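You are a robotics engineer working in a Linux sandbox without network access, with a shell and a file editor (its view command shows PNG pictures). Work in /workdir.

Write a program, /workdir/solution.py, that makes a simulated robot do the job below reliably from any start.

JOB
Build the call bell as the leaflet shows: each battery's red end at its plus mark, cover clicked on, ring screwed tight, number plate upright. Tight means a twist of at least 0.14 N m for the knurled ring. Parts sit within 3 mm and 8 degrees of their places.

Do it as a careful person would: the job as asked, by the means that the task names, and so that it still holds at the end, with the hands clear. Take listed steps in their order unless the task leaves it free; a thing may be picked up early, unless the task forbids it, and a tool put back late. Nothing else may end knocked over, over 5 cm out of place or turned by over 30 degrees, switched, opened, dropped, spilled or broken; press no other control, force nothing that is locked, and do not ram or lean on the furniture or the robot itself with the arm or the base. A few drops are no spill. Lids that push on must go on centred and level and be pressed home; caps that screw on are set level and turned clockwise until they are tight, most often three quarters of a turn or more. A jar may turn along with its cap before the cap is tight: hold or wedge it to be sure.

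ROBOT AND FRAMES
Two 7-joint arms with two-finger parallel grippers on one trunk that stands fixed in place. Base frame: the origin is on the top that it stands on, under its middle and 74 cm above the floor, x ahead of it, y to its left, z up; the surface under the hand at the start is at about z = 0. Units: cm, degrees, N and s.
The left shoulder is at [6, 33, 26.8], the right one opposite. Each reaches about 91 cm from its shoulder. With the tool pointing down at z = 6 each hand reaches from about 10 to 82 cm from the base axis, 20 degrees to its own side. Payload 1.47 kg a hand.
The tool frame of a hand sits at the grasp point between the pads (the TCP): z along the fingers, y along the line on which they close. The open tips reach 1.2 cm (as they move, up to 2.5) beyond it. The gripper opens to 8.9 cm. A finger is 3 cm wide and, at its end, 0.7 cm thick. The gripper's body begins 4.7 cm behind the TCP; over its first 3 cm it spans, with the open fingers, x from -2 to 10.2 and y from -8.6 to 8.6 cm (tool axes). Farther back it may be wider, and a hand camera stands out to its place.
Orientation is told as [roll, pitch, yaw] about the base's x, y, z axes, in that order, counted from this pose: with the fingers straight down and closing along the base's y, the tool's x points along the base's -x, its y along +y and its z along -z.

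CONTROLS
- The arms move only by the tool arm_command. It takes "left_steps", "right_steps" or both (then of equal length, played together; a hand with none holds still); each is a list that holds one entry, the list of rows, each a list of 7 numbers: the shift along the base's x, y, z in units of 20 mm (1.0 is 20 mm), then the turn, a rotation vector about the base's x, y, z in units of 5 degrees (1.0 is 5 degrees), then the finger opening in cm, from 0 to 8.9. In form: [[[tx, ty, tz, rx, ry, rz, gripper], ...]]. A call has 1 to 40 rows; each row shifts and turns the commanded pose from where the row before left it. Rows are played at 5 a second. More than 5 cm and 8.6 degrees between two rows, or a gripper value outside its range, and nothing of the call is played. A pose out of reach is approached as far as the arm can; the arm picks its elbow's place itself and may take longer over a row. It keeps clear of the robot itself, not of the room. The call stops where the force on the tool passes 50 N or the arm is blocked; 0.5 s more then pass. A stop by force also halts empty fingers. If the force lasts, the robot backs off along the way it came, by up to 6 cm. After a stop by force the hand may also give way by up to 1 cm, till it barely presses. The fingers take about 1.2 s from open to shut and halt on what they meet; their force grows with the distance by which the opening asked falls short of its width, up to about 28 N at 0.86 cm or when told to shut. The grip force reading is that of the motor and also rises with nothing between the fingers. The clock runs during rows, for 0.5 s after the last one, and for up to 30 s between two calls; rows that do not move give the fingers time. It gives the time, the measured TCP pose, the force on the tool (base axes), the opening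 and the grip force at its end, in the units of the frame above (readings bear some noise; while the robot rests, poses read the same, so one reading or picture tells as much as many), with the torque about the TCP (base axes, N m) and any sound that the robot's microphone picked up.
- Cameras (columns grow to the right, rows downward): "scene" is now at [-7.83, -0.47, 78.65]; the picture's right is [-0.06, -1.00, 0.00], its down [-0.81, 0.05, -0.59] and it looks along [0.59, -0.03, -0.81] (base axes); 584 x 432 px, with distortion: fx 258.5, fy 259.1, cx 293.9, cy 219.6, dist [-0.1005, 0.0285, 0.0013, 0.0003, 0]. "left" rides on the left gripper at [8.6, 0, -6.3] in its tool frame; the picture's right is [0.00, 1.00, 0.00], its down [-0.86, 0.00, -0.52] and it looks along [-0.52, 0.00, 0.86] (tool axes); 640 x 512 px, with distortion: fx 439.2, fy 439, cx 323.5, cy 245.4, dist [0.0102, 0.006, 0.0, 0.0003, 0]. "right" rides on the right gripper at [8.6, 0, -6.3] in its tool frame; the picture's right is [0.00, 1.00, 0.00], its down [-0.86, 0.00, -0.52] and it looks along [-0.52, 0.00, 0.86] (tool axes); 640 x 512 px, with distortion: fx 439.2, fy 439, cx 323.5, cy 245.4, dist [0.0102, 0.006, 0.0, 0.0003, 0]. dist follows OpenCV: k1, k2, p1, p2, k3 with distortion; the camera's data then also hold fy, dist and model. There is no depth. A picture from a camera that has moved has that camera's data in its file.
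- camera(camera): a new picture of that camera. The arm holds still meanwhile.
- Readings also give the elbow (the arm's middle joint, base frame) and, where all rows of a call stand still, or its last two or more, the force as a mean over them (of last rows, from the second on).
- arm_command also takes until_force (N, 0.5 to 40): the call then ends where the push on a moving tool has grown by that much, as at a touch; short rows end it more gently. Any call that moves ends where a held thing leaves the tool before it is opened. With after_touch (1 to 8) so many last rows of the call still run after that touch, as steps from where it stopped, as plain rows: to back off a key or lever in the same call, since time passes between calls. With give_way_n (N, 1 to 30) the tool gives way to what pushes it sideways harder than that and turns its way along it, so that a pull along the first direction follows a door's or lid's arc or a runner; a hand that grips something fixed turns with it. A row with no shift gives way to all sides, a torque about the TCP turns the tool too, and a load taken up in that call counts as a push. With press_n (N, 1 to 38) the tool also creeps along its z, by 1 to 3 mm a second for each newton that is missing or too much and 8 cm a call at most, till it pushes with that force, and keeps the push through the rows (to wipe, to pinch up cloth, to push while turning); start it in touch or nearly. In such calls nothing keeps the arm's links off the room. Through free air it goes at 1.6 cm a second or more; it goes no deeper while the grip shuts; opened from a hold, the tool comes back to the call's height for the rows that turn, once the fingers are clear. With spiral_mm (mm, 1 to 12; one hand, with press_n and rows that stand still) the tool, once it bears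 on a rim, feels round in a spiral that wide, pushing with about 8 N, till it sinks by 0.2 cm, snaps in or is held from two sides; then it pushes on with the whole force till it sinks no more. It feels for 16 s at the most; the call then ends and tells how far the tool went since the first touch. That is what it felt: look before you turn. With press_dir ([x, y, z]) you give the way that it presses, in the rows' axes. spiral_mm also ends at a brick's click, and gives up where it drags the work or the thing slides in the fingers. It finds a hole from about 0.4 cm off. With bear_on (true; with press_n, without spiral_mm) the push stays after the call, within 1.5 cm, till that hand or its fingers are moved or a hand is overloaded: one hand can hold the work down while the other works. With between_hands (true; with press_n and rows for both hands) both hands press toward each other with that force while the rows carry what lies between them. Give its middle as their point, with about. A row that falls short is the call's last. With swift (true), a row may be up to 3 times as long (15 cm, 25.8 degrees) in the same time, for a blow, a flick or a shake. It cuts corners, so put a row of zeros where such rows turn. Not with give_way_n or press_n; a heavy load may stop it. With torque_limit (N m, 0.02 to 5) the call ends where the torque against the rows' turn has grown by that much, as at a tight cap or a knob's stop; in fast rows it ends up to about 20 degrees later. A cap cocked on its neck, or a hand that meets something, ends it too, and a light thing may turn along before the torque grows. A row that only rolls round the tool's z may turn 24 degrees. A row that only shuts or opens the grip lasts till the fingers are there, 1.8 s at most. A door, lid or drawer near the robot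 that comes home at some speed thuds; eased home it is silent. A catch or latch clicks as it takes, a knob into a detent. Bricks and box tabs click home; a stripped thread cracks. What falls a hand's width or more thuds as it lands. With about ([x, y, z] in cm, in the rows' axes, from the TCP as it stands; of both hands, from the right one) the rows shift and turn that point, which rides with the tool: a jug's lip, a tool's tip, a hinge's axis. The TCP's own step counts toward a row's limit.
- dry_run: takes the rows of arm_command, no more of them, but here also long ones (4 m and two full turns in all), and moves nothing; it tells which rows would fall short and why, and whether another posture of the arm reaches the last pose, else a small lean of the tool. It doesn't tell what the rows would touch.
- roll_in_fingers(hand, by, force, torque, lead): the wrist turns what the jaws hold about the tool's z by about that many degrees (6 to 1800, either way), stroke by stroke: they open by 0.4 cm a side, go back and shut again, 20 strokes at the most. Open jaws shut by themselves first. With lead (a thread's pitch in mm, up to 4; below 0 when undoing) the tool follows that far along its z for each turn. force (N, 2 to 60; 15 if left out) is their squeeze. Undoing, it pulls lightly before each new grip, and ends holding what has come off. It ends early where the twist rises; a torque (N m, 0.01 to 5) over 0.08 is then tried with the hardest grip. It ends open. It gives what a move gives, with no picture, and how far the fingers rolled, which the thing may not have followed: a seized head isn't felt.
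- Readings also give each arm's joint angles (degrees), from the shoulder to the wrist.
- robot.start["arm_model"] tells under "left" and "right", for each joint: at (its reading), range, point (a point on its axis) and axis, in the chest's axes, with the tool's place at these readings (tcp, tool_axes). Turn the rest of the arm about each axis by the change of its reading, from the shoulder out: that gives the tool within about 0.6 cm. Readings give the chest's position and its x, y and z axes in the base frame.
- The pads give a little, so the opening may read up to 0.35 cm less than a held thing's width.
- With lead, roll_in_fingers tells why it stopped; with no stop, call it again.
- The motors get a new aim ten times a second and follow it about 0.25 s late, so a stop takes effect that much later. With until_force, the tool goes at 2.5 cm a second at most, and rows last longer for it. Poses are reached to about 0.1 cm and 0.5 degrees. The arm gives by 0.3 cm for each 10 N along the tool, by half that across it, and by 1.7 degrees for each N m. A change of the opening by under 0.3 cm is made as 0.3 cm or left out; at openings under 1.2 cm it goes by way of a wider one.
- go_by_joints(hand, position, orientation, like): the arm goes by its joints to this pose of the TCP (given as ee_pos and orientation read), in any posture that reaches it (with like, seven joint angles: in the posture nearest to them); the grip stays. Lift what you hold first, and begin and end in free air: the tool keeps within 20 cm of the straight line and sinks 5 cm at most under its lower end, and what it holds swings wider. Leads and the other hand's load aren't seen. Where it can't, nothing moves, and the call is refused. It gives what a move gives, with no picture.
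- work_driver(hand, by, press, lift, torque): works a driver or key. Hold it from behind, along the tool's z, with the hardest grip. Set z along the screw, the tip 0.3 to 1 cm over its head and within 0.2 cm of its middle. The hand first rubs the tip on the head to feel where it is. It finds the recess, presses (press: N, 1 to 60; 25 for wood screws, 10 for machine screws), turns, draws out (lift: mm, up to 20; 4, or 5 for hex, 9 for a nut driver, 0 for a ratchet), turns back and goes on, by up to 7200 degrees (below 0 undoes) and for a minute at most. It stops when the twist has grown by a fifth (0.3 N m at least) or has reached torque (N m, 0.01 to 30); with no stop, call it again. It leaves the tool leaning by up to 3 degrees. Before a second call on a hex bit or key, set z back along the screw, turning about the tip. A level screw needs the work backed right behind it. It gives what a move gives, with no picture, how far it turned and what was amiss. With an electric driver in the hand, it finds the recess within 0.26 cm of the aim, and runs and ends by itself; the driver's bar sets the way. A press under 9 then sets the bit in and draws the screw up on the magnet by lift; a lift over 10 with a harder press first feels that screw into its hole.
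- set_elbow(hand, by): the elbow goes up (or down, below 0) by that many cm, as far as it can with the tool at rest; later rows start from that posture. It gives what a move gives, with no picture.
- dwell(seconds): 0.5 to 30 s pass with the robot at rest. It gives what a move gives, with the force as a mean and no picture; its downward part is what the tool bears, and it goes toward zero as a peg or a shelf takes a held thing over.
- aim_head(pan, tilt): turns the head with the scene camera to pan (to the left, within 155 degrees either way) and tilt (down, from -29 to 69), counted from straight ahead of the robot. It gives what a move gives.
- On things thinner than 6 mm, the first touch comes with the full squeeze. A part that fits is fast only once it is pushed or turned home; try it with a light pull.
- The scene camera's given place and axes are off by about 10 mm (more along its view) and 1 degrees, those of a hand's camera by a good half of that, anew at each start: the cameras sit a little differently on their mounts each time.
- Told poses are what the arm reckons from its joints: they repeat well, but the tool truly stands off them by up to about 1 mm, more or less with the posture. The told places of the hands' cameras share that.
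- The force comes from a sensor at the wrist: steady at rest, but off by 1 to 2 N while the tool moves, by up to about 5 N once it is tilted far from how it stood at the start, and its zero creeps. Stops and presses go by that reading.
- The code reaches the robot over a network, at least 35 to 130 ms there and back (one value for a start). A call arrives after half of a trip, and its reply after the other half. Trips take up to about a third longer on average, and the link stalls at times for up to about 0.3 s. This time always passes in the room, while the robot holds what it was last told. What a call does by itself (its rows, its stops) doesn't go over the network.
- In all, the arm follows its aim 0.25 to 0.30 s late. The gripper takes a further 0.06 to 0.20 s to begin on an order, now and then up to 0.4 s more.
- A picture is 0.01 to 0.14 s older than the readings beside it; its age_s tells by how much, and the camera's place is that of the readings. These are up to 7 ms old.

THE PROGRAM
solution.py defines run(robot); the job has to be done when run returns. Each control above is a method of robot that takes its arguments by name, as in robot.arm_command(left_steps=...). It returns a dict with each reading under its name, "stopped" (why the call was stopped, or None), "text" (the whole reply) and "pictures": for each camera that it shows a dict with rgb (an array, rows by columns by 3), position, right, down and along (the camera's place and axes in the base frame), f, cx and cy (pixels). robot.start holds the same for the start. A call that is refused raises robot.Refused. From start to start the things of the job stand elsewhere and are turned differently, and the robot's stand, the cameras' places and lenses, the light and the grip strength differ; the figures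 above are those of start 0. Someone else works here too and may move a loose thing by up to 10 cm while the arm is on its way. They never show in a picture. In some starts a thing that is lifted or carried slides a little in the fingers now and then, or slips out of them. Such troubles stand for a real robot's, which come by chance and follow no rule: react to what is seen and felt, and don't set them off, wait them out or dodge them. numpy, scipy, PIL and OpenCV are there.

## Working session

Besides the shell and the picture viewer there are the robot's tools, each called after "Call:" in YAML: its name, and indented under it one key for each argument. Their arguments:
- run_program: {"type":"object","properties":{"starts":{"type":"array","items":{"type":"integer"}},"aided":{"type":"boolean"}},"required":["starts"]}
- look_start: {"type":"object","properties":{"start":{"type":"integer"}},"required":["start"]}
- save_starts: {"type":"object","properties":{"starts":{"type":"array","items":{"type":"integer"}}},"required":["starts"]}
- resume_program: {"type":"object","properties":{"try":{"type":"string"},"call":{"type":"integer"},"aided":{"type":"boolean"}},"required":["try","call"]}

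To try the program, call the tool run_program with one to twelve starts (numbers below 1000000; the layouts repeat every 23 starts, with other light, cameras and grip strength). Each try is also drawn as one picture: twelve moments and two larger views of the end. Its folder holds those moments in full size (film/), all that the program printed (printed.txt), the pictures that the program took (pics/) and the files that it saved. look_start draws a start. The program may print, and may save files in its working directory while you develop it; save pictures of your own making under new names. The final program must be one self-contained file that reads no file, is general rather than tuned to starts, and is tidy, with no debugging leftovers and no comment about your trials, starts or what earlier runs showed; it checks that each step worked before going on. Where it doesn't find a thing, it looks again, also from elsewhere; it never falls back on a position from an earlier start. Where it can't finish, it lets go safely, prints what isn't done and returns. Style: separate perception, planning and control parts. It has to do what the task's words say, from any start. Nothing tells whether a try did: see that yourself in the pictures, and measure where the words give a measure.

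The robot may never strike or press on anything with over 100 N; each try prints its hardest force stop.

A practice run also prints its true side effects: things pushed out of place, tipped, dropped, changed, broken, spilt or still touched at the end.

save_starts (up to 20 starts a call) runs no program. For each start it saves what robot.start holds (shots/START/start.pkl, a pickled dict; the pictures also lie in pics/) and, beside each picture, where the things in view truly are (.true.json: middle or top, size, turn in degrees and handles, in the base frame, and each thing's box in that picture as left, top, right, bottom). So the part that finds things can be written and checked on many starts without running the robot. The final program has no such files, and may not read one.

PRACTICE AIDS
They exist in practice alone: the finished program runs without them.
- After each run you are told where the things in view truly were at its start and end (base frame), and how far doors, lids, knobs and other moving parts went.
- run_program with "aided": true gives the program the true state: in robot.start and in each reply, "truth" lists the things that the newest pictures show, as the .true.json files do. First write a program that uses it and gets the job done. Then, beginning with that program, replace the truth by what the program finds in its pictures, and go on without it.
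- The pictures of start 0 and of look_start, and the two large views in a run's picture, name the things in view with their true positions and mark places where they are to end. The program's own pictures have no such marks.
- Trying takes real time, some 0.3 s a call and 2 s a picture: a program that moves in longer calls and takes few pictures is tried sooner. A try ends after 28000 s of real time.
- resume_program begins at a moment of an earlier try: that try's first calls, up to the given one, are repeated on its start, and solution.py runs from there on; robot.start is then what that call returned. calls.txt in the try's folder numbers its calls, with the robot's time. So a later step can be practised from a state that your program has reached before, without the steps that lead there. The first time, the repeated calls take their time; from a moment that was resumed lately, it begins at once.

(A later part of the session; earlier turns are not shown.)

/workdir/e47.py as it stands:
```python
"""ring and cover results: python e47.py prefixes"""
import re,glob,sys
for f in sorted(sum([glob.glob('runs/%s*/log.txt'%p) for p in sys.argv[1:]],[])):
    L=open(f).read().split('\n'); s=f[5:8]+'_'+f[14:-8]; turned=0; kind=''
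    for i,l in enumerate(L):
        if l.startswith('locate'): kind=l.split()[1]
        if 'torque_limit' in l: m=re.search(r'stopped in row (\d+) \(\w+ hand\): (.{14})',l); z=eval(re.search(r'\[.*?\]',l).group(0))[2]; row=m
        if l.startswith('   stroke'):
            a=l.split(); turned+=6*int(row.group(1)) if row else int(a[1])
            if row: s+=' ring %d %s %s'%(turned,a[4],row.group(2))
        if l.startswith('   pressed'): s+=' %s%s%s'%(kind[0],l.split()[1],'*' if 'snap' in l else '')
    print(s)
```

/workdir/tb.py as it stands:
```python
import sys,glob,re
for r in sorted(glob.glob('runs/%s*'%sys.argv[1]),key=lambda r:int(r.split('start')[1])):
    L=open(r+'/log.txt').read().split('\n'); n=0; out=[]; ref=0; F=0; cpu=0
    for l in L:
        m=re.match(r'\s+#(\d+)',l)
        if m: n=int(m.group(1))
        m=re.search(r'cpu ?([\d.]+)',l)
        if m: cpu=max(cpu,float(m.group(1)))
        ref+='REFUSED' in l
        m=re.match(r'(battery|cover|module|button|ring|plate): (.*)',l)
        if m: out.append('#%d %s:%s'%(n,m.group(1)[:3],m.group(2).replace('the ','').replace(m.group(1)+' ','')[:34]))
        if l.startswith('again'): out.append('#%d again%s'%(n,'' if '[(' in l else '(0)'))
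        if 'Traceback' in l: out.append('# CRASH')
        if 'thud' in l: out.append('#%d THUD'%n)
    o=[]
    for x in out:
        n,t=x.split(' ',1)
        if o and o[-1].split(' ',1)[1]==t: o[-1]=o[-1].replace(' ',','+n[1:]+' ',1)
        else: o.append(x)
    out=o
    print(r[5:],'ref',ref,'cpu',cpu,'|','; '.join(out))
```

```bash
cd /workdir; python tb.py 036 | cut -c1-260; python e47.py 036 | cut -c1-200; cp -r src src_v9; cat src/a_geometry.py | head -60
```

```text
036_start165 ref 0 cpu 10.5 | #308 pla:left hand met something on its way; #329 pla:left arm fell short
036_start166 ref 0 cpu 9.4 | #40,55,80 bat:right arm fell short; #150 bat:is no longer where it was
036_start167 ref 0 cpu 8.5 | #73 bat:fingers did not close on it
036_start168 ref 1 cpu 10.5 | #230,246 rin:slipped out of fingers
036_start169 ref 0 cpu 10.0 | #314 pla:left hand met something on its way
036_start170 ref 0 cpu 9.9 | 
036_start171 ref 0 cpu 10.1 | #86 bat:slipped out of fingers; #244 rin:slipped out of fingers
036_start172 ref 0 cpu 8.9 | 
036_start173 ref 0 cpu 12.2 | #173 mod:is no longer where it was
036_start174 ref 0 cpu 8.8 | #191 but:is no longer where it was
036_start175 ref 0 cpu 17.8 | #33 bat:slipped out of fingers; #38 again; #125 THUD; #125 bat:slipped out of fingers; #137 again
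036_start176 ref 0 cpu 8.6 | 
036_165 b0.05 b0.09 c0.03* ring 726 0.26 the torque gre
036_166 b0.04 b0.03 c0.03* ring 726 0.23 the torque gre
036_167 b0.03 b0.00 c0.00* ring 720 0.23 the torque gre
036_168 b0.01 b0.00 c0.00* ring 720 0.26 the torque gre
036_169 b-0.11 b-0.11 c-0.10* ring 720 0.24 the torque gre
036_170 b0.01 b0.03 c0.00* ring 720 0.29 the torque gre
036_171 b0.02 b0.01 c0.02* ring 726 0.25 the torque gre
036_172 b0.02 b0.01 c0.03* ring 720 0.23 the torque gre
036_173 b0.00 b0.04 c0.05* ring 720 0.23 the torque gre
036_174 b0.02 b0.01 c0.03* ring 726 0.24 the torque gre
036_175 b0.01 b0.02 c0.01* ring 738 0.23 the torque gre
036_176 b-0.03 b0.02 c0.05* ring 720 0.29 the torque gre
"""Builds the call bell: batteries, cover, radio module, button, ring and number plate.

Lengths are in cm, angles in degrees, forces in N. A pose is a 4 x 4 matrix.
The parts of the program: geometry and models, perception, planning, control, and the job itself.
"""
import copy
from collections import namedtuple
from contextlib import suppress
from functools import lru_cache
from itertools import product

import cv2
import numpy as np
from scipy.ndimage import distance_transform_edt
from scipy.sparse.csgraph import dijkstra
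from scipy.spatial import cKDTree
from scipy.spatial.distance import cdist
from scipy.spatial.transform import Rotation


class Trouble(Exception):
    """A step did not work out."""


class NoWay(Trouble):
    """The arm cannot get there."""


class Lost(Trouble):
    """A thing is nowhere to be seen."""


# ======================================================================================
# Geometry
# ======================================================================================

UP = np.array([0.0, 0.0, 1.0])


def pose(position=(0, 0, 0), axes=None):
    result = np.eye(4)
    result[:3, 3] = position
    if axes is not None:
        result[:3, :3] = axes
    return result


def shift(x=0.0, y=0.0, z=0.0):
    return pose((x, y, z))


def turn(x=0.0, y=0.0, z=0.0):
    """The turn by a rotation vector."""
    return pose(axes=cv2.Rodrigues(np.radians([x, y, z]))[0])


def nudge(vector):
    """The pose for three shifts and a rotation vector."""
    result = turn(*vector[3:6])
    result[:3, 3] = vector[:3]
```

View /workdir/runs/036_start171/film.png

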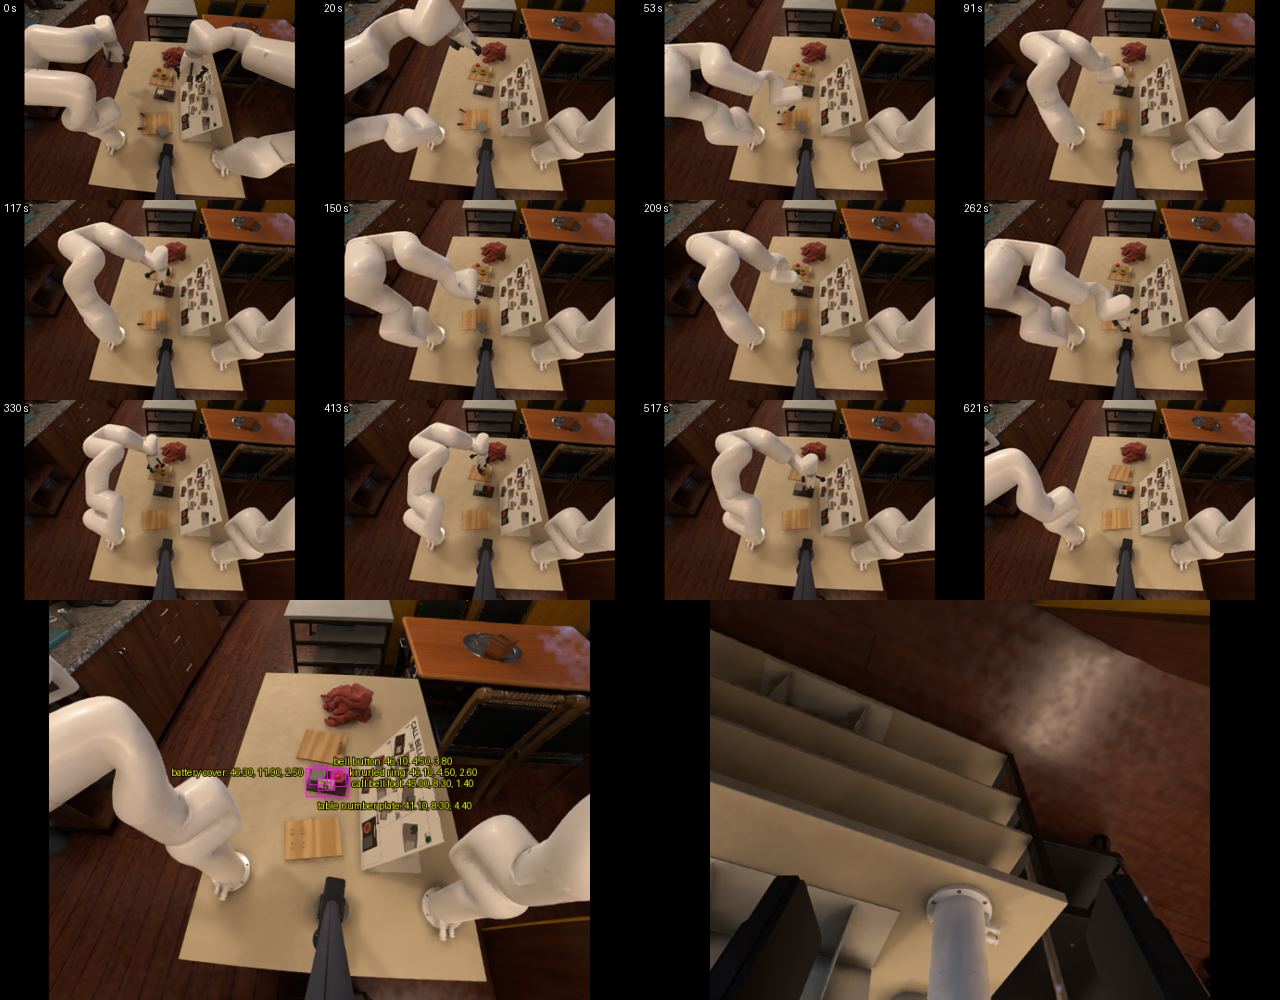

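```bash
cd /workdir && python sc.py 036_start166 | head -8 | cut -c1-420; awk '/#31 /,/#42 /' runs/036_start166/log.txt | grep -v ' picture' | cut -c1-230; echo; python sc.py 036_start165 | tail -2 | cut -c1-420; awk '/#321 /,/#331 /' runs/036_start165/log.txt | grep -v ' picture' | cut -c1-230
```

```text
31/p12 bat (16.4 -34.3 0.8) y172 t0 s83/78 plan 8.8 chk0.95 [the right arm fell short]
47/p15 bat (16.4 -34.3 0.8) y172 t0 s81/78 plan 11.7 chk0.92 [the right arm fell short]
71/p22 bat (16.4 -34.3 0.7) y172 t0 s78/82 plan 11.6 chk0.94 [the right arm fell short]
86/p25 bat (16.4 -34.3 0.7) y172 t0 s81/78 plan 11.9 chk0.96 held r44 w1.41 i177 pl3.1 touch0.62 touchcpu0.0>-0.08
132/p31 bat (20.0 -0.1 2.4) y-142 t0 s80/74 pressed0.04
143/p33 bat (20.1 -0.1 2.4) y-142 t0 s76/74
147/p35 bat (12.4 -23.0 0.7) y-59 t0 s85/72 plan 16.0 chk0.23 [the battery is no longer where it was]
   level 0.94 0.95 tilt 0.3
locate battery [ 16.41 -34.31   0.75] yaw 172.3 tilt 0.0 [0.83 0.78]
   misfit 34.43 -1.65 46.1
   misfit 36.41 -1.65 133.9
plans [('right', np.float64(8.8), 1.5), ('right', np.float64(9.8), 2.5), ('right', np.float64(10.1), 2.5), ('right', np.float64(11.8), 3.0)]
   #32 t67 cpu1.8 ar r [19.66, -27.63, 17.37] [0.2, -13.1, -119.9] F [0.2, -0.2, -0.1] Mz 0.0 w 2.31  
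   #33 t71 cpu0.4 go r [54.31, -36.34, 34.76] [22.7, 56.2, -144.1] F [0.1, -0.2, -0.3] Mz 0.07 w 2.31 q [-19, -28, 16, 144, 80, 16, -95] dq 2  
   #34 t74 cpu0.0 go r [30.74, -57.55, 17.83] [4.7, 5.8, 132.3] F [0.0, -0.4, -0.4] Mz -0.01 w 2.31 q [-73, 5, 35, 120, 169, -52, -164] dq 0  
   #35 t76 cpu0.0 go r [17.89, -34.56, 8.77] [-0.1, -25.0, 172.1] F [0.0, 0.5, 0.0] Mz 0.03 w 2.31 q [-75, 13, 73, 150, 168, -51, -163] dq 1  
   check battery 0.95 [ 0.05  0.01 -0.   -0.02 -0.11  0.09]
   #37 t78 cpu0.0 ar r [16.72, -34.3, 6.2] [-0.1, -25.0, 172.7] F [0.3, -0.1, 0.0] Mz 0.0 w 2.31 {'until_force': 12} 
   #38 t79 cpu0.0 ar r [16.73, -34.3, 6.2] [-0.1, -25.0, 172.6] F [0.6, 0.0, 0.1] Mz 0.01 w 2.31 {'until_force': 12} 
   #39 t80 cpu0.0 ar r [16.73, -34.3, 6.2] [-0.1, -25.0, 172.6] F [0.4, 0.0, -0.1] Mz 0.02 w 2.31 {'until_force': 12} ["right hand out of reach, approached as far as the arm can: row 1 (row 1: the arm would meet the robot's body; 
   #40 t81 cpu0.0 ar r [16.73, -34.3, 6.2] [-0.1, -25.0, 172.6] F [0.4, -0.1, 0.1] Mz 0.01 w 2.31  ["right hand out of reach, approached as far as the arm can: row 1 (row 1: the arm would meet the robot's body; short by 0.3 cm and
battery: the right arm fell short
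   #41 t83 cpu0.8 go r [17.88, -34.63, 8.8] [-0.1, -25.0, 172.2] F [-0.2, 0.1, -0.1] Mz -0.01 w 2.31 q [-82, 21, 83, 151, 161, -53, -152] dq 10  
   #42 t85 cpu0.0 go r [41.52, -48.21, 13.51] [22.1, 26.4, -176.8] F [-0.2, -0.2, -0.6] Mz 0.03 w 2.31 q [-43, -7, 42, 148, 121, -18, -125] dq 3  

290/p67 pla (57.5 3.8 3.9) y176 t0 s79/66 plan 1.4 chk0.94 held l-0 w0.48 i277 pl0.8 [the left hand met something on its way] held l0 w0.48 i248 pl0.6 [the left arm fell short] held l0 w0.48 i258 pl0.7 touch0.12
351/p78 pla (39.4 10.5 4.3) y-172 t0 s79/74 [The call bell is built.]
   #321 t568 cpu0.0 ar l [39.42, 10.49, 7.59] [0.7, 0.6, -171.7] F [0.1, 0.5, 4.4] Mz -0.01 w 0.48 {'until_force': 12} 
   #322 t570 cpu0.0 ar l [39.43, 10.4, 7.59] [0.3, 0.6, -171.8] F [0.1, 1.1, 5.7] Mz -0.01 w 0.48 {'until_force': 12} 
   #323 t571 cpu0.0 ar l [39.41, 10.41, 7.59] [0.6, 0.6, -171.8] F [0.8, -0.8, 6.2] Mz -0.02 w 0.48 {'until_force': 12} 
   follow foot [0.74 0.76 0.66] change [ 0.04  0.01 -0.02 -0.04 -0.02  0.14]
   #325 t572 cpu0.2 ar l [39.44, 10.41, 7.61] [0.3, 0.2, -171.9] F [-0.5, -0.8, 7.7] Mz -0.01 w 0.48 {'until_force': 12} 
   #326 t573 cpu0.0 ar l [39.46, 10.39, 7.59] [0.2, 0.5, -171.5] F [-2.0, -0.6, 13.0] Mz 0.01 w 0.48 {'until_force': 12} 
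   #327 t574 cpu0.0 ar l [39.48, 10.39, 7.58] [0.3, 0.5, -171.5] F [-4.1, -0.5, 19.3] Mz 0.05 w 0.48 {'until_force': 12} 
   #328 t575 cpu0.0 ar l [39.5, 10.43, 7.57] [0.4, 0.3, -171.6] F [-6.3, -0.6, 25.2] Mz 0.05 w 0.48 {'until_force': 12} 
   #329 t577 cpu0.0 ar l [39.19, 10.81, 10.66] [-0.2, -0.5, -171.5] F [0.3, 0.1, 0.2] Mz 0.0 w 0.48  
plate: the left arm fell short
   #330 t578 cpu0.2 go l [39.99, 5.52, 10.86] [-0.1, -0.1, -171.4] F [0.1, -0.1, 0.1] Mz 0.01 w 0.48 q [37, 4, 2, 134, 0, 42, 48] dq 2  
   #331 t579 cpu0.0 go l [39.99, -0.05, 10.73] [0.0, 0.4, -171.7] F [0.1, 0.1, 0.1] Mz 0.01 w 0.48 q [40, 10, 4, 126, -1, 44, 54] dq 4  
```

Call:
run_program:
  starts: [177,178,179,180,181,183,184,185,186,187,188,189]

```text
start 177: the program ran to its end; ended at 583 s after 358 calls; force stops 0; side effects: none; picture: runs/037_start177/film.png
truly, at the start (base frame, cm): call bell foot middle [46.9, 10.0, 1.4], turned -24.0 degrees; bell battery middle [27.5, 19.8, 1.7], turned -76.0 degrees; bell battery middle [19.2, 20.5, 0.7], turned -75.0 degrees; radio module middle [72.5, 21.1, 2.1], turned -20.0 degrees; bell button middle [75.5, 14.2, 1.4], turned 73.0 degrees; table number plate middle [66.6, 7.5, 4.0], turned -177.0 degrees; battery cover middle [20.9, 5.4, 2.1], turned 1.0 degrees; knurled ring middle [63.8, 13.0, 2.1], turned 103.0 degrees; call bell leaflet middle [46.2, -12.4, 13.3], turned 180.0 degrees; battery board middle [23.1, 10.7, 0.9], turned -168.0 degrees; bell parts board middle [66.1, 15.0, 1.0], turned -177.0 degrees
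truly, at the end (base frame, cm): call bell foot middle [46.7, 10.2, 1.4], turned -25.0 degrees; bell button middle [42.9, 10.6, 3.8], turned 42.0 degrees; table number plate middle [48.3, 13.7, 4.4], turned -25.0 degrees; battery cover middle [49.5, 7.5, 2.5], turned 156.0 degrees; knurled ring middle [42.8, 10.6, 2.6], turned 142.0 degrees
The call bell is built.

start 178: the program ran to its end; ended at 517 s after 328 calls; force stops 0; side effects: none; picture: runs/037_start178/film.png
truly, at the start (base frame, cm): call bell foot middle [52.9, 5.7, 1.4], turned -104.0 degrees; bell battery middle [36.7, 15.4, 1.7], turned -170.0 degrees; bell battery middle [27.7, 14.3, 1.7], turned -107.0 degrees; radio module middle [68.1, 20.4, 1.8], turned 152.0 degrees; bell button middle [74.4, 7.1, 1.8], turned -93.0 degrees; table number plate middle [69.8, 2.6, 4.0], turned 180.0 degrees; battery cover middle [32.1, 3.5, 2.1], turned -116.0 degrees; knurled ring middle [67.5, 7.4, 2.1], turned -96.0 degrees; call bell leaflet middle [44.2, -16.1, 13.3], turned 173.0 degrees; battery board middle [35.1, 10.1, 0.9], turned -170.0 degrees; bell parts board middle [69.9, 10.1, 1.0], turned 180.0 degrees
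truly, at the end (base frame, cm): call bell foot middle [52.9, 5.7, 1.4], turned -104.0 degrees; bell button middle [52.6, 9.6, 3.8], turned -135.0 degrees; table number plate middle [56.7, 4.7, 4.4], turned -104.0 degrees; battery cover middle [50.9, 2.4, 2.5], turned -104.0 degrees; knurled ring middle [52.6, 9.6, 2.6], turned -56.0 degrees
The call bell is built.

start 179: the program ran to its end; ended at 620 s after 376 calls; force stops 0; side effects: none; picture: runs/037_start179/film.png
truly, at the start (base frame, cm): call bell foot middle [28.4, 22.6, 1.4], turned 36.0 degrees; bell battery middle [13.0, 21.6, 0.7], turned 97.0 degrees; bell battery middle [4.7, 9.3, 1.7], turned 171.0 degrees; radio module middle [40.2, 28.8, 2.1], turned -44.0 degrees; bell button middle [55.8, 31.0, 1.8], turned -67.0 degrees; table number plate middle [49.1, 28.3, 4.0], turned -143.0 degrees; battery cover middle [18.6, 0.5, 2.1], turned 60.0 degrees; knurled ring middle [48.5, 38.5, 2.1], turned -110.0 degrees; call bell leaflet middle [48.3, 1.7, 13.3], turned -140.0 degrees; bell parts board middle [44.6, 34.3, 1.0], turned -143.0 degrees; battery board middle [13.1, 7.4, 0.9], turned -141.0 degrees
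truly, at the end (base frame, cm): call bell foot middle [28.3, 22.5, 1.4], turned 35.0 degrees; bell button middle [26.1, 19.3, 3.8], turned 9.0 degrees; table number plate middle [26.1, 25.7, 4.4], turned 35.0 degrees; battery cover middle [32.0, 23.6, 2.5], turned -145.0 degrees; knurled ring middle [26.0, 19.3, 2.6], turned -111.0 degrees
The call bell is built.

start 180: the program ran to its end; ended at 552 s after 329 calls; force stops 0; side effects: none; picture: runs/037_start180/film.png
truly, at the start (base frame, cm): call bell foot middle [45.7, 8.3, 1.4], turned -152.0 degrees; bell battery middle [29.2, 16.2, 1.7], turned -176.0 degrees; bell battery middle [20.3, 13.1, 1.7], turned 152.0 degrees; radio module middle [74.2, 5.0, 2.1], turned 71.0 degrees; bell button middle [59.6, 8.2, 1.8], turned 169.0 degrees; table number plate middle [66.3, 5.7, 4.0], turned 176.0 degrees; battery cover middle [28.8, 2.4, 2.1], turned -51.0 degrees; knurled ring middle [66.5, 13.2, 2.1], turned -10.0 degrees; call bell leaflet middle [45.4, -13.7, 13.3], turned -175.0 degrees; battery board middle [27.0, 11.0, 0.9], turned -176.0 degrees; bell parts board middle [66.7, 13.2, 1.0], turned 176.0 degrees
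truly, at the end (base frame, cm): call bell foot middle [45.3, 8.4, 1.4], turned -151.0 degrees; bell button middle [48.0, 11.2, 3.8], turned 143.0 degrees; table number plate middle [47.2, 5.0, 4.4], turned -151.0 degrees; battery cover middle [41.5, 7.7, 2.5], turned 29.0 degrees; knurled ring middle [47.9, 11.3, 2.6], turned 14.0 degrees
The call bell is built.

start 181: the program ran to its end; ended at 541 s after 334 calls; force stops 0; side effects: none; picture: runs/037_start181/film.png
truly, at the start (base frame, cm): call bell foot middle [45.5, 15.5, 1.4], turned -167.0 degrees; bell battery middle [33.2, 17.8, 1.7], turned -131.0 degrees; bell battery middle [15.6, 10.3, 0.7], turned 58.0 degrees; radio module middle [72.7, 12.2, 2.1], turned -166.0 degrees; bell button middle [57.4, 19.6, 1.8], turned -109.0 degrees; table number plate middle [66.7, 6.9, 4.0], turned -170.0 degrees; battery cover middle [31.9, 3.9, 2.1], turned -171.0 degrees; knurled ring middle [59.4, 10.9, 2.1], turned -91.0 degrees; call bell leaflet middle [41.3, -12.0, 13.3], turned -179.0 degrees; battery board middle [27.2, 9.2, 0.9], turned -174.0 degrees; bell parts board middle [65.4, 14.3, 1.0], turned -170.0 degrees
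truly, at the end (base frame, cm): call bell foot middle [45.3, 15.5, 1.4], turned -168.0 degrees; bell button middle [48.7, 17.4, 3.8], turned -117.0 degrees; table number plate middle [46.1, 11.6, 4.4], turned -168.0 degrees; battery cover middle [41.5, 15.9, 2.5], turned -168.0 degrees; knurled ring middle [48.7, 17.4, 2.6], turned -86.0 degrees
The call bell is built.

start 183: the program ran to its end; ended at 516 s after 321 calls; force stops 0; side effects: none; picture: runs/037_start183/film.png
truly, at the start (base frame, cm): call bell foot middle [52.3, 12.9, 1.4], turned -94.0 degrees; bell battery middle [35.6, 13.4, 1.7], turned 120.0 degrees; bell battery middle [28.9, 16.7, 1.7], turned 176.0 degrees; radio module middle [65.3, 6.8, 1.9], turned 69.0 degrees; bell button middle [76.1, 24.4, 1.8], turned -121.0 degrees; table number plate middle [74.2, 9.3, 4.0], turned -174.0 degrees; battery cover middle [26.0, 6.0, 2.1], turned -77.0 degrees; knurled ring middle [73.6, 15.8, 2.1], turned -174.0 degrees; call bell leaflet middle [61.3, -11.6, 13.3], turned -175.0 degrees; battery board middle [31.0, 11.5, 0.9], turned 176.0 degrees
truly, at the end (base frame, cm): call bell foot middle [52.4, 12.8, 1.4], turned -94.0 degrees; bell button middle [51.4, 16.6, 3.8], turned -179.0 degrees; table number plate middle [56.3, 12.6, 4.4], turned -94.0 degrees; battery cover middle [50.9, 9.2, 2.5], turned -94.0 degrees; knurled ring middle [51.5, 16.6, 2.6], turned 115.0 degrees
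The call bell is built.

start 184: the simulator could not run this start; take another

start 185: the program ran to its end; ended at 548 s after 344 calls; force stops 0; side effects: none; picture: runs/037_start185/film.png
truly, at the start (base frame, cm): call bell foot middle [53.4, 13.1, 1.4], turned -102.0 degrees; bell battery middle [40.9, 15.9, 1.7], turned -98.0 degrees; bell battery middle [22.0, 8.9, 0.7], turned 8.0 degrees; radio module middle [72.5, 22.4, 1.7], turned -56.0 degrees; bell button middle [71.2, 13.1, 1.8], turned -62.0 degrees; table number plate middle [76.8, 4.9, 4.0], turned -173.0 degrees; battery cover middle [37.7, 4.1, 2.1], turned 46.0 degrees; knurled ring middle [78.4, 11.3, 2.1], turned -81.0 degrees; call bell leaflet middle [55.0, -16.9, 13.3], turned -177.0 degrees; battery board middle [34.1, 8.1, 0.9], turned -180.0 degrees
truly, at the end (base frame, cm): call bell foot middle [53.3, 13.1, 1.4], turned -102.0 degrees; bell button middle [52.9, 17.1, 3.8], turned -73.0 degrees; table number plate middle [57.2, 12.4, 4.4], turned -102.0 degrees; battery cover middle [51.4, 9.8, 2.5], turned 78.0 degrees; knurled ring middle [52.9, 17.0, 2.6], turned -121.0 degrees
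The call bell is built.

start 186: the program ran to its end; ended at 631 s after 371 calls; force stops 0; side effects: none; picture: runs/037_start186/film.png
truly, at the start (base frame, cm): call bell foot middle [19.9, 3.1, 1.4], turned -128.0 degrees; bell battery middle [13.6, -8.9, 0.7], turned 132.0 degrees; bell battery middle [17.3, -29.0, 0.7], turned 85.0 degrees; radio module middle [17.0, 22.0, 1.8], turned 7.0 degrees; bell button middle [35.3, 14.5, 1.6], turned -131.0 degrees; table number plate middle [35.0, 23.6, 4.0], turned -95.0 degrees; battery cover middle [27.0, -20.9, 2.1], turned 38.0 degrees; knurled ring middle [25.3, 29.9, 2.1], turned 39.0 degrees; call bell leaflet middle [52.4, 7.5, 13.3], turned -100.0 degrees; bell parts board middle [27.5, 24.3, 1.0], turned -95.0 degrees; battery board middle [26.4, -15.8, 0.9], turned -96.0 degrees
truly, at the end (base frame, cm): call bell foot middle [19.8, 3.0, 1.4], turned -128.0 degrees; bell button middle [21.1, 6.6, 3.8], turned -146.0 degrees; table number plate middle [22.9, 0.6, 4.4], turned -128.0 degrees; battery cover middle [16.6, 0.8, 2.5], turned 52.0 degrees; knurled ring middle [21.2, 6.6, 2.6], turned 24.0 degrees; red uniform t-shirt middle [41.0, 48.0, 4.0], its own corners (two of the hem, then the upper outer ends) [[29.2, 49.1, 0.6], [42.1, 49.1, 0.2], [30.3, 37.6, 0.9], [33.1, 55.2, 0.1]], the middle of its top edge [52.3, 44.4, 0.5], 13% lying open
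The call bell is built.

start 187: the program ran to its end; ended at 528 s after 305 calls; force stops 0; side effects: none; picture: runs/037_start187/film.png
truly, at the start (base frame, cm): call bell foot middle [49.2, 17.4, 1.4], turned 174.0 degrees; bell battery middle [35.1, 23.2, 1.7], turned -148.0 degrees; bell battery middle [27.6, 18.4, 1.7], turned -175.0 degrees; radio module middle [63.9, 25.8, 2.1], turned -149.0 degrees; bell button middle [78.9, 13.9, 1.8], turned 67.0 degrees; table number plate middle [71.4, 9.9, 4.0], turned -176.0 degrees; battery cover middle [34.5, 10.4, 2.1], turned -64.0 degrees; knurled ring middle [71.0, 16.4, 2.1], turned -176.0 degrees; call bell leaflet middle [52.9, -6.4, 13.3], turned -176.0 degrees; bell parts board middle [70.9, 17.4, 1.0], turned -176.0 degrees; battery board middle [30.5, 13.6, 0.9], turned -175.0 degrees
truly, at the end (base frame, cm): call bell foot middle [49.0, 17.3, 1.4], turned 174.0 degrees; bell button middle [52.9, 18.0, 3.8], turned 40.0 degrees; table number plate middle [48.7, 13.4, 4.4], turned 174.0 degrees; battery cover middle [45.5, 18.9, 2.5], turned -6.0 degrees; knurled ring middle [52.9, 18.1, 2.6], turned -139.0 degrees
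The call bell is built.

start 188: the simulator could not run this start; take another

start 189: the program ran to its end; ended at 709 s after 410 calls; force stops 0; side effects: none; picture: runs/037_start189/film.png
truly, at the start (base frame, cm): call bell foot middle [20.5, -2.7, 1.4], turned 128.0 degrees; bell battery middle [12.5, -23.0, 0.7], turned -149.0 degrees; bell battery middle [16.4, -34.3, 0.7], turned -98.0 degrees; radio module middle [20.9, 17.1, 2.1], turned 23.0 degrees; bell button middle [32.9, 26.4, 1.8], turned 108.0 degrees; table number plate middle [35.5, 17.9, 4.0], turned -92.0 degrees; battery cover middle [30.9, -24.2, 2.1], turned 20.0 degrees; knurled ring middle [29.0, 18.1, 2.1], turned -92.0 degrees; call bell leaflet middle [52.3, -0.2, 13.3], turned -81.0 degrees; battery board middle [26.7, -20.4, 0.9], turned -92.0 degrees; bell parts board middle [28.0, 18.1, 1.0], turned -92.0 degrees; red uniform t-shirt middle [39.7, 44.1, 4.0], its own corners (two of the hem, then the upper outer ends) [[27.8, 44.6, 0.6], [40.7, 45.3, 0.2], [29.6, 33.1, 0.9], [31.3, 50.9, 0.1]], the middle of its top edge [51.1, 41.2, 0.5], 13% lying open
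truly, at the end (base frame, cm): call bell foot middle [20.6, -2.8, 1.4], turned 128.0 degrees; bell button middle [23.8, -4.9, 3.8], turned 90.0 degrees; table number plate middle [17.6, -5.2, 4.4], turned 128.0 degrees; battery cover middle [19.2, 0.8, 2.5], turned 128.0 degrees; knurled ring middle [23.8, -5.0, 2.6], turned -64.0 degrees
The call bell is built.
```

```bash
cd /workdir; python tb.py 037 2>&1 | cut -c1-260; python e47.py 037 2>&1 | cut -c1-200; df -h /workdir | tail -1
```

```text
037_start177 ref 0 cpu 9.7 | 
037_start178 ref 0 cpu 10.2 | 
037_start179 ref 3 cpu 10.4 | 
037_start180 ref 0 cpu 10.2 | #32 bat:slipped out of fingers
037_start181 ref 1 cpu 9.2 | 
037_start183 ref 0 cpu 11.1 | 
037_start185 ref 0 cpu 9.7 | #228 again
037_start186 ref 0 cpu 10.0 | 
037_start187 ref 0 cpu 9.0 | 
037_start189 ref 3 cpu 9.8 | #40,55 bat:fingers met something on way down; #306 rin:slipped out of fingers
037_177 b0.00 b-0.01 c0.00* ring 720 0.23 the torque gre
037_178 b0.03 b0.06 c0.07* ring 720 0.24 the torque gre
037_179 b0.01 b-0.01 c0.00* ring 720 0.26 the torque gre
037_180 b0.02 b0.01 c0.02* ring 726 0.24 the torque gre
037_181 b0.04 b0.04 c0.02* ring 720 0.22 the torque gre
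037_183 b0.00 b0.00 c0.02* ring 726 0.21 the torque gre
037_185 b-0.07 b-0.07 c-0.07* ring 720 0.23 the torque gre
037_186 b0.04 b0.03 c0.03* ring 720 0.23 the torque gre
037_187 b0.03 b0.02 c0.03* ring 720 0.22 the torque gre
037_189 b-0.01 b0.00 c0.02* ring 720 0.23 the torque gre
/dev/vda        252G   12G   71G  14% /
```

```bash
cd /workdir && awk '/#36 /,/#41 /' runs/037_start189/log.txt | grep -v ' picture' | cut -c1-260;  python sc.py 037_start189 | head -9 | cut -c1-300
```

```text
   #36 t74 cpu0.0 ar r [16.63, -34.34, 6.12] [0.1, -25.0, 172.1] F [-0.3, 0.1, 0.3] Mz -0.01 w 2.36 {'until_force': 12} 
   #37 t76 cpu0.0 ar r [16.64, -34.35, 6.12] [0.1, -25.0, 172.0] F [-0.3, 0.0, 0.2] Mz -0.01 w 2.36 {'until_force': 12} 
   #38 t77 cpu0.0 ar r [16.64, -34.35, 6.12] [0.1, -25.0, 172.0] F [-0.3, 0.0, 0.1] Mz -0.01 w 2.36 {'until_force': 12} 
   #39 t80 cpu0.0 ar r [16.63, -34.37, 6.03] [0.1, -25.0, 172.0] F [-0.2, 0.1, 0.1] Mz 0.0 w 2.36 {'until_force': 5} 
   #40 t81 cpu0.0 ar r [16.64, -34.37, 6.03] [0.1, -25.0, 172.0] F [-0.3, 0.1, 0.2] Mz 0.0 w 2.36  
battery: the fingers met something on the way down
   #41 t83 cpu0.7 go r [17.83, -34.45, 8.74] [0.1, -24.9, 172.0] F [-0.2, 0.2, -0.4] Mz 0.0 w 2.36 q [-81, 21, 83, 151, 161, -53, -151] dq 10  

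30/p12 bat (16.4 -34.2 0.8) y172 t0 s78/82 plan 9.0 chk0.93 [the fingers met something on the way down]
46/p15 bat (16.4 -34.3 0.7) y172 t0 s78/77 plan 11.9 chk0.91 [the fingers met something on the way down]
69/p22 bat (16.4 -34.2 0.8) y172 t0 s78/80 plan 12.0 chk0.87 held r44 w1.4 i163 pl3.2 SLID [-0.25 0.05 -0.06] [ 1.24 -16.48 0.51] touch0.67 touchcpu0.0>0.05
115/p28 bat (20.0 -0.0 2.4) y-142 t0 s78/66 pressed-0.01
126/p30 bat (20.0 -0.1 2.4) y-142 t1 s75/77
130/p32 bat (12.4 -23.0 0.7) y-59 t0 s84/79 plan 13.6 chk0.95 held r-17 w1.4 i224 pl2.8 SLID [ 0.06 -0. 0.23] [-0.79 2.06 -0.31] touch0.69 touchcpu0.0>-0.21
176/p38 bat (18.4 1.8 2.4) y38 t0 s78/77 pressed0.00
187/p40 bat (18.4 1.9 2.5) y39 t1 s75/79
```

Call:
run_program:
  starts: [198,202,209,211,212,221,225,232,234,235,244,258]

```text
start 198: the program ran to its end; ended at 672 s after 395 calls; force stops 0; side effects: none; picture: runs/038_start198/film.png
truly, at the start (base frame, cm): call bell foot middle [26.3, 24.9, 1.4], turned 65.0 degrees; bell battery middle [6.7, 20.1, 1.7], turned -137.0 degrees; bell battery middle [2.0, 13.2, 1.7], turned -4.0 degrees; radio module middle [30.6, 40.7, 2.1], turned 177.0 degrees; bell button middle [40.9, 50.3, 1.8], turned -60.0 degrees; table number plate middle [45.7, 32.4, 4.0], turned -141.0 degrees; battery cover middle [14.6, 9.7, 2.1], turned 16.0 degrees; knurled ring middle [41.6, 37.5, 2.1], turned -141.0 degrees; call bell leaflet middle [41.9, 4.9, 13.3], turned -137.0 degrees; bell parts board middle [41.0, 38.2, 1.0], turned -141.0 degrees; red uniform t-shirt middle [68.4, 46.5, 4.0], its own corners (two of the hem, then the upper outer ends) [[60.9, 55.7, 0.6], [69.9, 46.4, 0.2], [53.4, 46.8, 0.9], [68.0, 57.2, 0.1]],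 the middle of its top edge [73.6, 35.9, 0.5], 13% lying open
truly, at the end (base frame, cm): call bell foot middle [26.4, 24.9, 1.4], turned 65.0 degrees; bell button middle [25.9, 20.9, 3.8], turned -55.0 degrees; table number plate middle [22.9, 26.5, 4.4], turned 65.0 degrees; battery cover middle [29.1, 27.7, 2.5], turned 65.0 degrees; knurled ring middle [25.9, 21.0, 2.6], turned 117.0 degrees
The call bell is built.

start 202: the program ran to its end; ended at 2636 s after 1376 calls; force stops 1, the hardest at 250 N; side effects: none; picture: runs/038_start202/film.png
truly, at the start (base frame, cm): call bell foot middle [28.4, 22.6, 1.4], turned 36.0 degrees; bell battery middle [13.0, 21.6, 0.7], turned 97.0 degrees; bell battery middle [4.7, 9.3, 1.7], turned 171.0 degrees; radio module middle [40.2, 28.8, 2.1], turned -44.0 degrees; bell button middle [55.8, 31.0, 1.8], turned -67.0 degrees; table number plate middle [49.1, 28.3, 4.0], turned -143.0 degrees; battery cover middle [18.6, 0.5, 2.1], turned 60.0 degrees; knurled ring middle [48.5, 38.5, 2.1], turned -110.0 degrees; call bell leaflet middle [48.3, 1.7, 13.3], turned -140.0 degrees; bell parts board middle [44.6, 34.3, 1.0], turned -143.0 degrees
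truly, at the end (base frame, cm): call bell foot middle [28.3, 22.2, 1.4], turned 38.0 degrees; bell button middle [26.1, 19.1, 3.8], turned -105.0 degrees; table number plate middle [37.4, 17.4, 2.9], turned 20.0 degrees; battery cover middle [32.0, 23.5, 2.5], turned 38.0 degrees; knurled ring middle [26.1, 19.0, 2.6], turned -154.0 degrees
Not done: plate (need at least one array to concatenate)

start 209: the program ran to its end; ended at 607 s after 359 calls; force stops 0; side effects: none; picture: runs/038_start209/film.png
truly, at the start (base frame, cm): call bell foot middle [19.9, 3.1, 1.4], turned -128.0 degrees; bell battery middle [13.6, -8.9, 0.7], turned 132.0 degrees; bell battery middle [17.3, -29.0, 0.7], turned 85.0 degrees; radio module middle [17.0, 22.0, 1.8], turned 7.0 degrees; bell button middle [35.3, 14.5, 1.6], turned -131.0 degrees; table number plate middle [35.0, 23.6, 4.0], turned -95.0 degrees; battery cover middle [27.0, -20.9, 2.1], turned 38.0 degrees; knurled ring middle [25.3, 29.9, 2.1], turned 39.0 degrees; call bell leaflet middle [52.4, 7.5, 13.3], turned -100.0 degrees; bell parts board middle [27.5, 24.3, 1.0], turned -95.0 degrees; battery board middle [26.4, -15.8, 0.9], turned -96.0 degrees; red uniform t-shirt middle [41.0, 48.0, 4.0], its own corners (two of the hem, then the upper outer ends) [[29.2, 49.1, 0.6], [42.1, 49.1, 0.2], [30.3, 37.6, 0.9], [33.1, 55.2, 0.1]], the middle of its top edge [52.3, 44.4, 0.5], 13% lying open
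truly, at the end (base frame, cm): call bell foot middle [20.0, 2.8, 1.4], turned -127.0 degrees; bell button middle [21.2, 6.5, 3.8], turned -100.0 degrees; table number plate middle [23.1, 0.4, 4.4], turned -127.0 degrees; battery cover middle [16.8, 0.6, 2.5], turned 53.0 degrees; knurled ring middle [21.3, 6.5, 2.6], turned 25.0 degrees; red uniform t-shirt middle [41.0, 48.0, 4.0], its own corners (two of the hem, then the upper outer ends) [[29.2, 49.1, 0.6], [42.1, 49.1, 0.2], [30.3, 37.6, 0.9], [33.1, 55.2, 0.1]], the middle of its top edge [52.3, 44.4, 0.5], 13% lying open
The call bell is built.

start 211: the program ran to its end; ended at 636 s after 356 calls; force stops 0; side effects: none; picture: runs/038_start211/film.png
truly, at the start (base frame, cm): call bell foot middle [39.1, 14.2, 1.4], turned -172.0 degrees; bell battery middle [19.9, 25.5, 0.7], turned -109.0 degrees; bell battery middle [6.8, 3.1, 0.7], turned 59.0 degrees; radio module middle [61.4, 18.5, 2.1], turned 65.0 degrees; bell button middle [67.5, 15.7, 1.5], turned -2.0 degrees; table number plate middle [57.4, 3.9, 4.0], turned 176.0 degrees; battery cover middle [26.0, -0.4, 1.8], turned 96.0 degrees; knurled ring middle [52.7, 11.6, 2.1], turned -91.0 degrees; call bell leaflet middle [39.5, -17.4, 13.3], turned 173.0 degrees; bell parts board middle [58.0, 11.4, 1.0], turned 176.0 degrees; battery board middle [19.4, 8.8, 0.9], turned 180.0 degrees
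truly, at the end (base frame, cm): call bell foot middle [37.8, 14.3, 1.4], turned -170.0 degrees; bell button middle [41.3, 16.1, 3.8], turned -9.0 degrees; table number plate middle [38.6, 10.5, 4.4], turned -170.0 degrees; battery cover middle [34.0, 14.8, 2.5], turned 10.0 degrees; knurled ring middle [41.3, 16.1, 2.6], turned -96.0 degrees
The call bell is built.

start 212: the program ran to its end; ended at 994 s after 501 calls; force stops 0; side effects: none; picture: runs/038_start212/film.png
truly, at the start (base frame, cm): call bell foot middle [20.5, -2.7, 1.4], turned 128.0 degrees; bell battery middle [12.5, -23.0, 0.7], turned -149.0 degrees; bell battery middle [16.4, -34.3, 0.7], turned -98.0 degrees; radio module middle [20.9, 17.1, 2.1], turned 23.0 degrees; bell button middle [32.9, 26.4, 1.8], turned 108.0 degrees; table number plate middle [35.5, 17.9, 4.0], turned -92.0 degrees; battery cover middle [30.9, -24.2, 2.1], turned 20.0 degrees; knurled ring middle [29.0, 18.1, 2.1], turned -92.0 degrees; call bell leaflet middle [52.3, -0.2, 13.3], turned -81.0 degrees; battery board middle [26.7, -20.4, 0.9], turned -92.0 degrees; bell parts board middle [28.0, 18.1, 1.0], turned -92.0 degrees
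truly, at the end (base frame, cm): call bell foot middle [20.1, -4.0, 1.4], turned 131.0 degrees; bell battery middle [17.7, 0.6, 2.4], turned -49.0 degrees; radio module middle [23.5, -6.0, 2.5], turned 9.0 degrees; bell button middle [23.4, -6.0, 3.8], turned 177.0 degrees; table number plate middle [17.2, -6.6, 4.4], turned 131.0 degrees; battery cover middle [18.6, -0.5, 2.5], turned 131.0 degrees; knurled ring middle [23.4, -6.0, 2.6], turned -108.0 degrees
The call bell is built.

start 221: the program ran to its end; ended at 687 s after 396 calls; force stops 0; side effects: none; picture: runs/038_start221/film.png
truly, at the start (base frame, cm): call bell foot middle [26.4, 24.9, 1.4], turned 65.0 degrees; bell battery middle [6.7, 20.1, 1.7], turned -137.0 degrees; bell battery middle [2.0, 13.2, 1.7], turned -4.0 degrees; radio module middle [30.6, 40.7, 2.1], turned 177.0 degrees; bell button middle [40.9, 50.3, 1.8], turned -60.0 degrees; table number plate middle [45.8, 32.4, 4.0], turned -141.0 degrees; battery cover middle [14.6, 9.7, 2.1], turned 16.0 degrees; knurled ring middle [41.7, 37.4, 2.1], turned -141.0 degrees; call bell leaflet middle [42.2, 4.3, 13.3], turned -139.0 degrees; bell parts board middle [41.0, 38.2, 1.0], turned -141.0 degrees; red uniform t-shirt middle [68.4, 46.4, 4.0], its own corners (two of the hem, then the upper outer ends) [[61.0, 55.7, 0.6], [69.9, 46.4, 0.2], [53.4, 46.8, 0.9], [68.0, 57.1, 0.1]], the middle of its top edge [73.6, 35.8, 0.5], 13% lying open
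truly, at the end (base frame, cm): call bell foot middle [26.4, 25.1, 1.4], turned 65.0 degrees; bell button middle [25.9, 21.2, 3.8], turned 15.0 degrees; table number plate middle [22.9, 26.7, 4.4], turned 65.0 degrees; battery cover middle [29.0, 27.9, 2.5], turned 65.0 degrees; knurled ring middle [25.9, 21.2, 2.6], turned 76.0 degrees
The call bell is built.

start 225: the program ran to its end; ended at 596 s after 365 calls; force stops 0; side effects: none; picture: runs/038_start225/film.png
truly, at the start (base frame, cm): call bell foot middle [28.4, 22.6, 1.4], turned 36.0 degrees; bell battery middle [13.0, 21.6, 0.7], turned 97.0 degrees; bell battery middle [4.7, 9.3, 1.7], turned 171.0 degrees; radio module middle [40.2, 28.8, 2.1], turned -44.0 degrees; bell button middle [55.8, 31.0, 1.8], turned -67.0 degrees; table number plate middle [49.1, 28.3, 4.0], turned -143.0 degrees; battery cover middle [18.6, 0.5, 2.1], turned 60.0 degrees; knurled ring middle [48.5, 38.5, 2.1], turned -110.0 degrees; call bell leaflet middle [48.3, 1.7, 13.3], turned -140.0 degrees; bell parts board middle [44.6, 34.3, 1.0], turned -143.0 degrees; battery board middle [13.1, 7.4, 0.9], turned -141.0 degrees; red uniform t-shirt middle [72.0, 39.9, 4.0], its own corners (two of the hem, then the upper outer ends) [[64.7, 49.3, 0.6], [73.5, 39.9, 0.2], [57.0, 40.5, 0.9], [71.7, 50.6, 0.1]], the middle of its top edge [77.1, 29.2, 0.5], 13% lying open
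truly, at the end (base frame, cm): call bell foot middle [28.3, 22.7, 1.4], turned 37.0 degrees; bell button middle [26.1, 19.5, 3.8], turned -147.0 degrees; table number plate middle [26.0, 25.8, 4.4], turned 38.0 degrees; battery cover middle [32.0, 24.0, 2.5], turned -143.0 degrees; knurled ring middle [26.1, 19.5, 2.6], turned -155.0 degrees
The call bell is built.

start 232: the program ran to its end; ended at 563 s after 354 calls; force stops 0; side effects: none; picture: runs/038_start232/film.png
truly, at the start (base frame, cm): call bell foot middle [19.9, 3.1, 1.4], turned -128.0 degrees; bell battery middle [13.6, -8.9, 0.7], turned 132.0 degrees; bell battery middle [17.3, -29.0, 0.7], turned 85.0 degrees; radio module middle [17.0, 22.0, 1.8], turned 7.0 degrees; bell button middle [35.3, 14.5, 1.6], turned -131.0 degrees; table number plate middle [35.0, 23.6, 4.0], turned -95.0 degrees; battery cover middle [27.0, -20.9, 2.1], turned 38.0 degrees; knurled ring middle [25.3, 29.9, 2.1], turned 39.0 degrees; call bell leaflet middle [52.4, 7.5, 13.3], turned -100.0 degrees; bell parts board middle [27.5, 24.3, 1.0], turned -95.0 degrees; battery board middle [26.4, -15.8, 0.9], turned -96.0 degrees; red uniform t-shirt middle [41.0, 48.0, 4.0], its own corners (two of the hem, then the upper outer ends) [[29.2, 49.1, 0.6], [42.1, 49.1, 0.2], [30.3, 37.6, 0.9], [33.1, 55.2, 0.1]], the middle of its top edge [52.3, 44.4, 0.5], 13% lying open
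truly, at the end (base frame, cm): call bell foot middle [20.1, 2.9, 1.4], turned -128.0 degrees; bell button middle [21.4, 6.5, 3.8], turned -105.0 degrees; table number plate middle [23.2, 0.5, 4.4], turned -128.0 degrees; battery cover middle [16.8, 0.7, 2.5], turned 52.0 degrees; knurled ring middle [21.4, 6.5, 2.6], turned 18.0 degrees; red uniform t-shirt middle [41.0, 48.0, 4.0], its own corners (two of the hem, then the upper outer ends) [[29.2, 49.1, 0.6], [42.1, 49.1, 0.2], [30.3, 37.6, 0.9], [33.1, 55.2, 0.1]], the middle of its top edge [52.3, 44.4, 0.5], 13% lying open
The call bell is built.

start 234: the program ran to its end; ended at 538 s after 323 calls; force stops 0; side effects: none; picture: runs/038_start234/film.png
truly, at the start (base frame, cm): call bell foot middle [39.1, 14.2, 1.4], turned -172.0 degrees; bell battery middle [19.9, 25.5, 0.7], turned -109.0 degrees; bell battery middle [6.8, 3.1, 0.7], turned 59.0 degrees; radio module middle [61.4, 18.5, 2.1], turned 65.0 degrees; bell button middle [67.4, 15.7, 1.5], turned -2.0 degrees; table number plate middle [57.4, 3.9, 4.0], turned 176.0 degrees; battery cover middle [26.0, -0.4, 1.8], turned 96.0 degrees; knurled ring middle [52.7, 11.6, 2.1], turned -91.0 degrees; call bell leaflet middle [39.5, -17.4, 13.3], turned 173.0 degrees; bell parts board middle [58.0, 11.4, 1.0], turned 176.0 degrees; battery board middle [19.4, 8.8, 0.9], turned 180.0 degrees
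truly, at the end (base frame, cm): call bell foot middle [38.7, 13.9, 1.4], turned -171.0 degrees; bell button middle [42.1, 15.7, 3.8], turned -16.0 degrees; table number plate middle [39.3, 10.1, 4.4], turned -171.0 degrees; battery cover middle [34.9, 14.6, 2.5], turned 9.0 degrees; knurled ring middle [42.2, 15.7, 2.6], turned -94.0 degrees
The call bell is built.

start 235: the program ran to its end; ended at 861 s after 485 calls; force stops 0; side effects: none; picture: runs/038_start235/film.png
truly, at the start (base frame, cm): call bell foot middle [20.5, -2.7, 1.4], turned 128.0 degrees; bell battery middle [12.5, -23.0, 0.7], turned -149.0 degrees; bell battery middle [16.4, -34.3, 0.7], turned -98.0 degrees; radio module middle [20.9, 17.1, 2.1], turned 23.0 degrees; bell button middle [32.9, 26.4, 1.8], turned 108.0 degrees; table number plate middle [35.5, 17.9, 4.0], turned -92.0 degrees; battery cover middle [30.9, -24.2, 2.1], turned 20.0 degrees; knurled ring middle [29.0, 18.1, 2.1], turned -92.0 degrees; call bell leaflet middle [52.3, -0.2, 13.3], turned -81.0 degrees; bell parts board middle [28.0, 18.1, 1.0], turned -92.0 degrees; battery board middle [26.7, -20.4, 0.9], turned -92.0 degrees
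truly, at the end (base frame, cm): call bell foot middle [20.0, -3.5, 1.4], turned 130.0 degrees; bell button middle [23.2, -5.6, 3.8], turned 121.0 degrees; table number plate middle [17.0, -6.0, 4.4], turned 130.0 degrees; battery cover middle [18.5, 0.1, 2.5], turned 130.0 degrees; knurled ring middle [23.3, -5.6, 2.6], turned -60.0 degrees
The call bell is built.

start 244: the program ran to its end; ended at 772 s after 447 calls; force stops 0; side effects: none; picture: runs/038_start244/film.png
truly, at the start (base frame, cm): call bell foot middle [26.4, 24.9, 1.4], turned 65.0 degrees; bell battery middle [6.7, 20.1, 1.7], turned -137.0 degrees; bell battery middle [2.0, 13.2, 1.7], turned -4.0 degrees; radio module middle [30.6, 40.7, 2.1], turned 177.0 degrees; bell button middle [40.9, 50.3, 1.8], turned -60.0 degrees; table number plate middle [45.8, 32.4, 4.0], turned -141.0 degrees; battery cover middle [14.6, 9.7, 2.1], turned 16.0 degrees; knurled ring middle [41.7, 37.4, 2.1], turned -141.0 degrees; call bell leaflet middle [41.9, 4.9, 13.3], turned -137.0 degrees; bell parts board middle [41.0, 38.2, 1.0], turned -141.0 degrees; red uniform t-shirt middle [68.4, 46.4, 4.0], its own corners (two of the hem, then the upper outer ends) [[61.0, 55.7, 0.6], [69.9, 46.4, 0.2], [53.4, 46.8, 0.9], [68.0, 57.1, 0.1]], the middle of its top edge [73.6, 35.8, 0.5], 13% lying open
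truly, at the end (base frame, cm): call bell foot middle [26.4, 24.8, 1.4], turned 65.0 degrees; bell button middle [26.0, 20.9, 3.8], turned 173.0 degrees; table number plate middle [22.9, 26.4, 4.4], turned 65.0 degrees; battery cover middle [29.1, 27.7, 2.5], turned 65.0 degrees; knurled ring middle [25.9, 21.0, 2.6], turned 29.0 degrees
The call bell is built.

start 258: the program ran to its end; ended at 435 s after 149 calls; force stops 0; side effects: none; picture: runs/038_start258/film.png
truly, at the start (base frame, cm): call bell foot middle [20.5, -2.7, 1.4], turned 128.0 degrees; bell battery middle [12.5, -23.0, 0.7], turned -149.0 degrees; bell battery middle [16.4, -34.3, 0.7], turned -98.0 degrees; radio module middle [20.9, 17.1, 2.1], turned 23.0 degrees; bell button middle [32.9, 26.4, 1.8], turned 108.0 degrees; table number plate middle [35.5, 17.9, 4.0], turned -92.0 degrees; battery cover middle [30.9, -24.2, 2.1], turned 20.0 degrees; knurled ring middle [29.0, 18.1, 2.1], turned -92.0 degrees; call bell leaflet middle [52.3, -0.2, 13.3], turned -81.0 degrees; bell parts board middle [28.0, 18.1, 1.0], turned -92.0 degrees; battery board middle [26.7, -20.4, 0.9], turned -92.0 degrees; red uniform t-shirt middle [39.7, 44.1, 4.0], its own corners (two of the hem, then the upper outer ends) [[27.8, 44.6, 0.6], [40.7, 45.3, 0.2], [29.6, 33.1, 0.9], [31.3, 50.9, 0.1]], the middle of its top edge [51.1, 41.2, 0.5], 13% lying open
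truly, at the end (base frame, cm): call bell foot middle [20.7, -2.9, 1.4], turned 127.0 degrees; bell battery middle [20.2, -0.2, 2.4], turned 127.0 degrees; bell battery middle [16.4, -34.3, 0.7], turned -98.0 degrees; radio module middle [20.9, 17.1, 2.1], turned 23.0 degrees; bell button middle [32.9, 26.4, 1.8], turned 108.0 degrees; table number plate middle [35.5, 17.9, 4.0], turned -92.0 degrees; battery cover middle [30.9, -24.2, 2.1], turned 20.0 degrees; knurled ring middle [29.0, 18.1, 2.1], turned -92.0 degrees
Not done: battery, cover, module, button, ring, plate (no battery was found)
```

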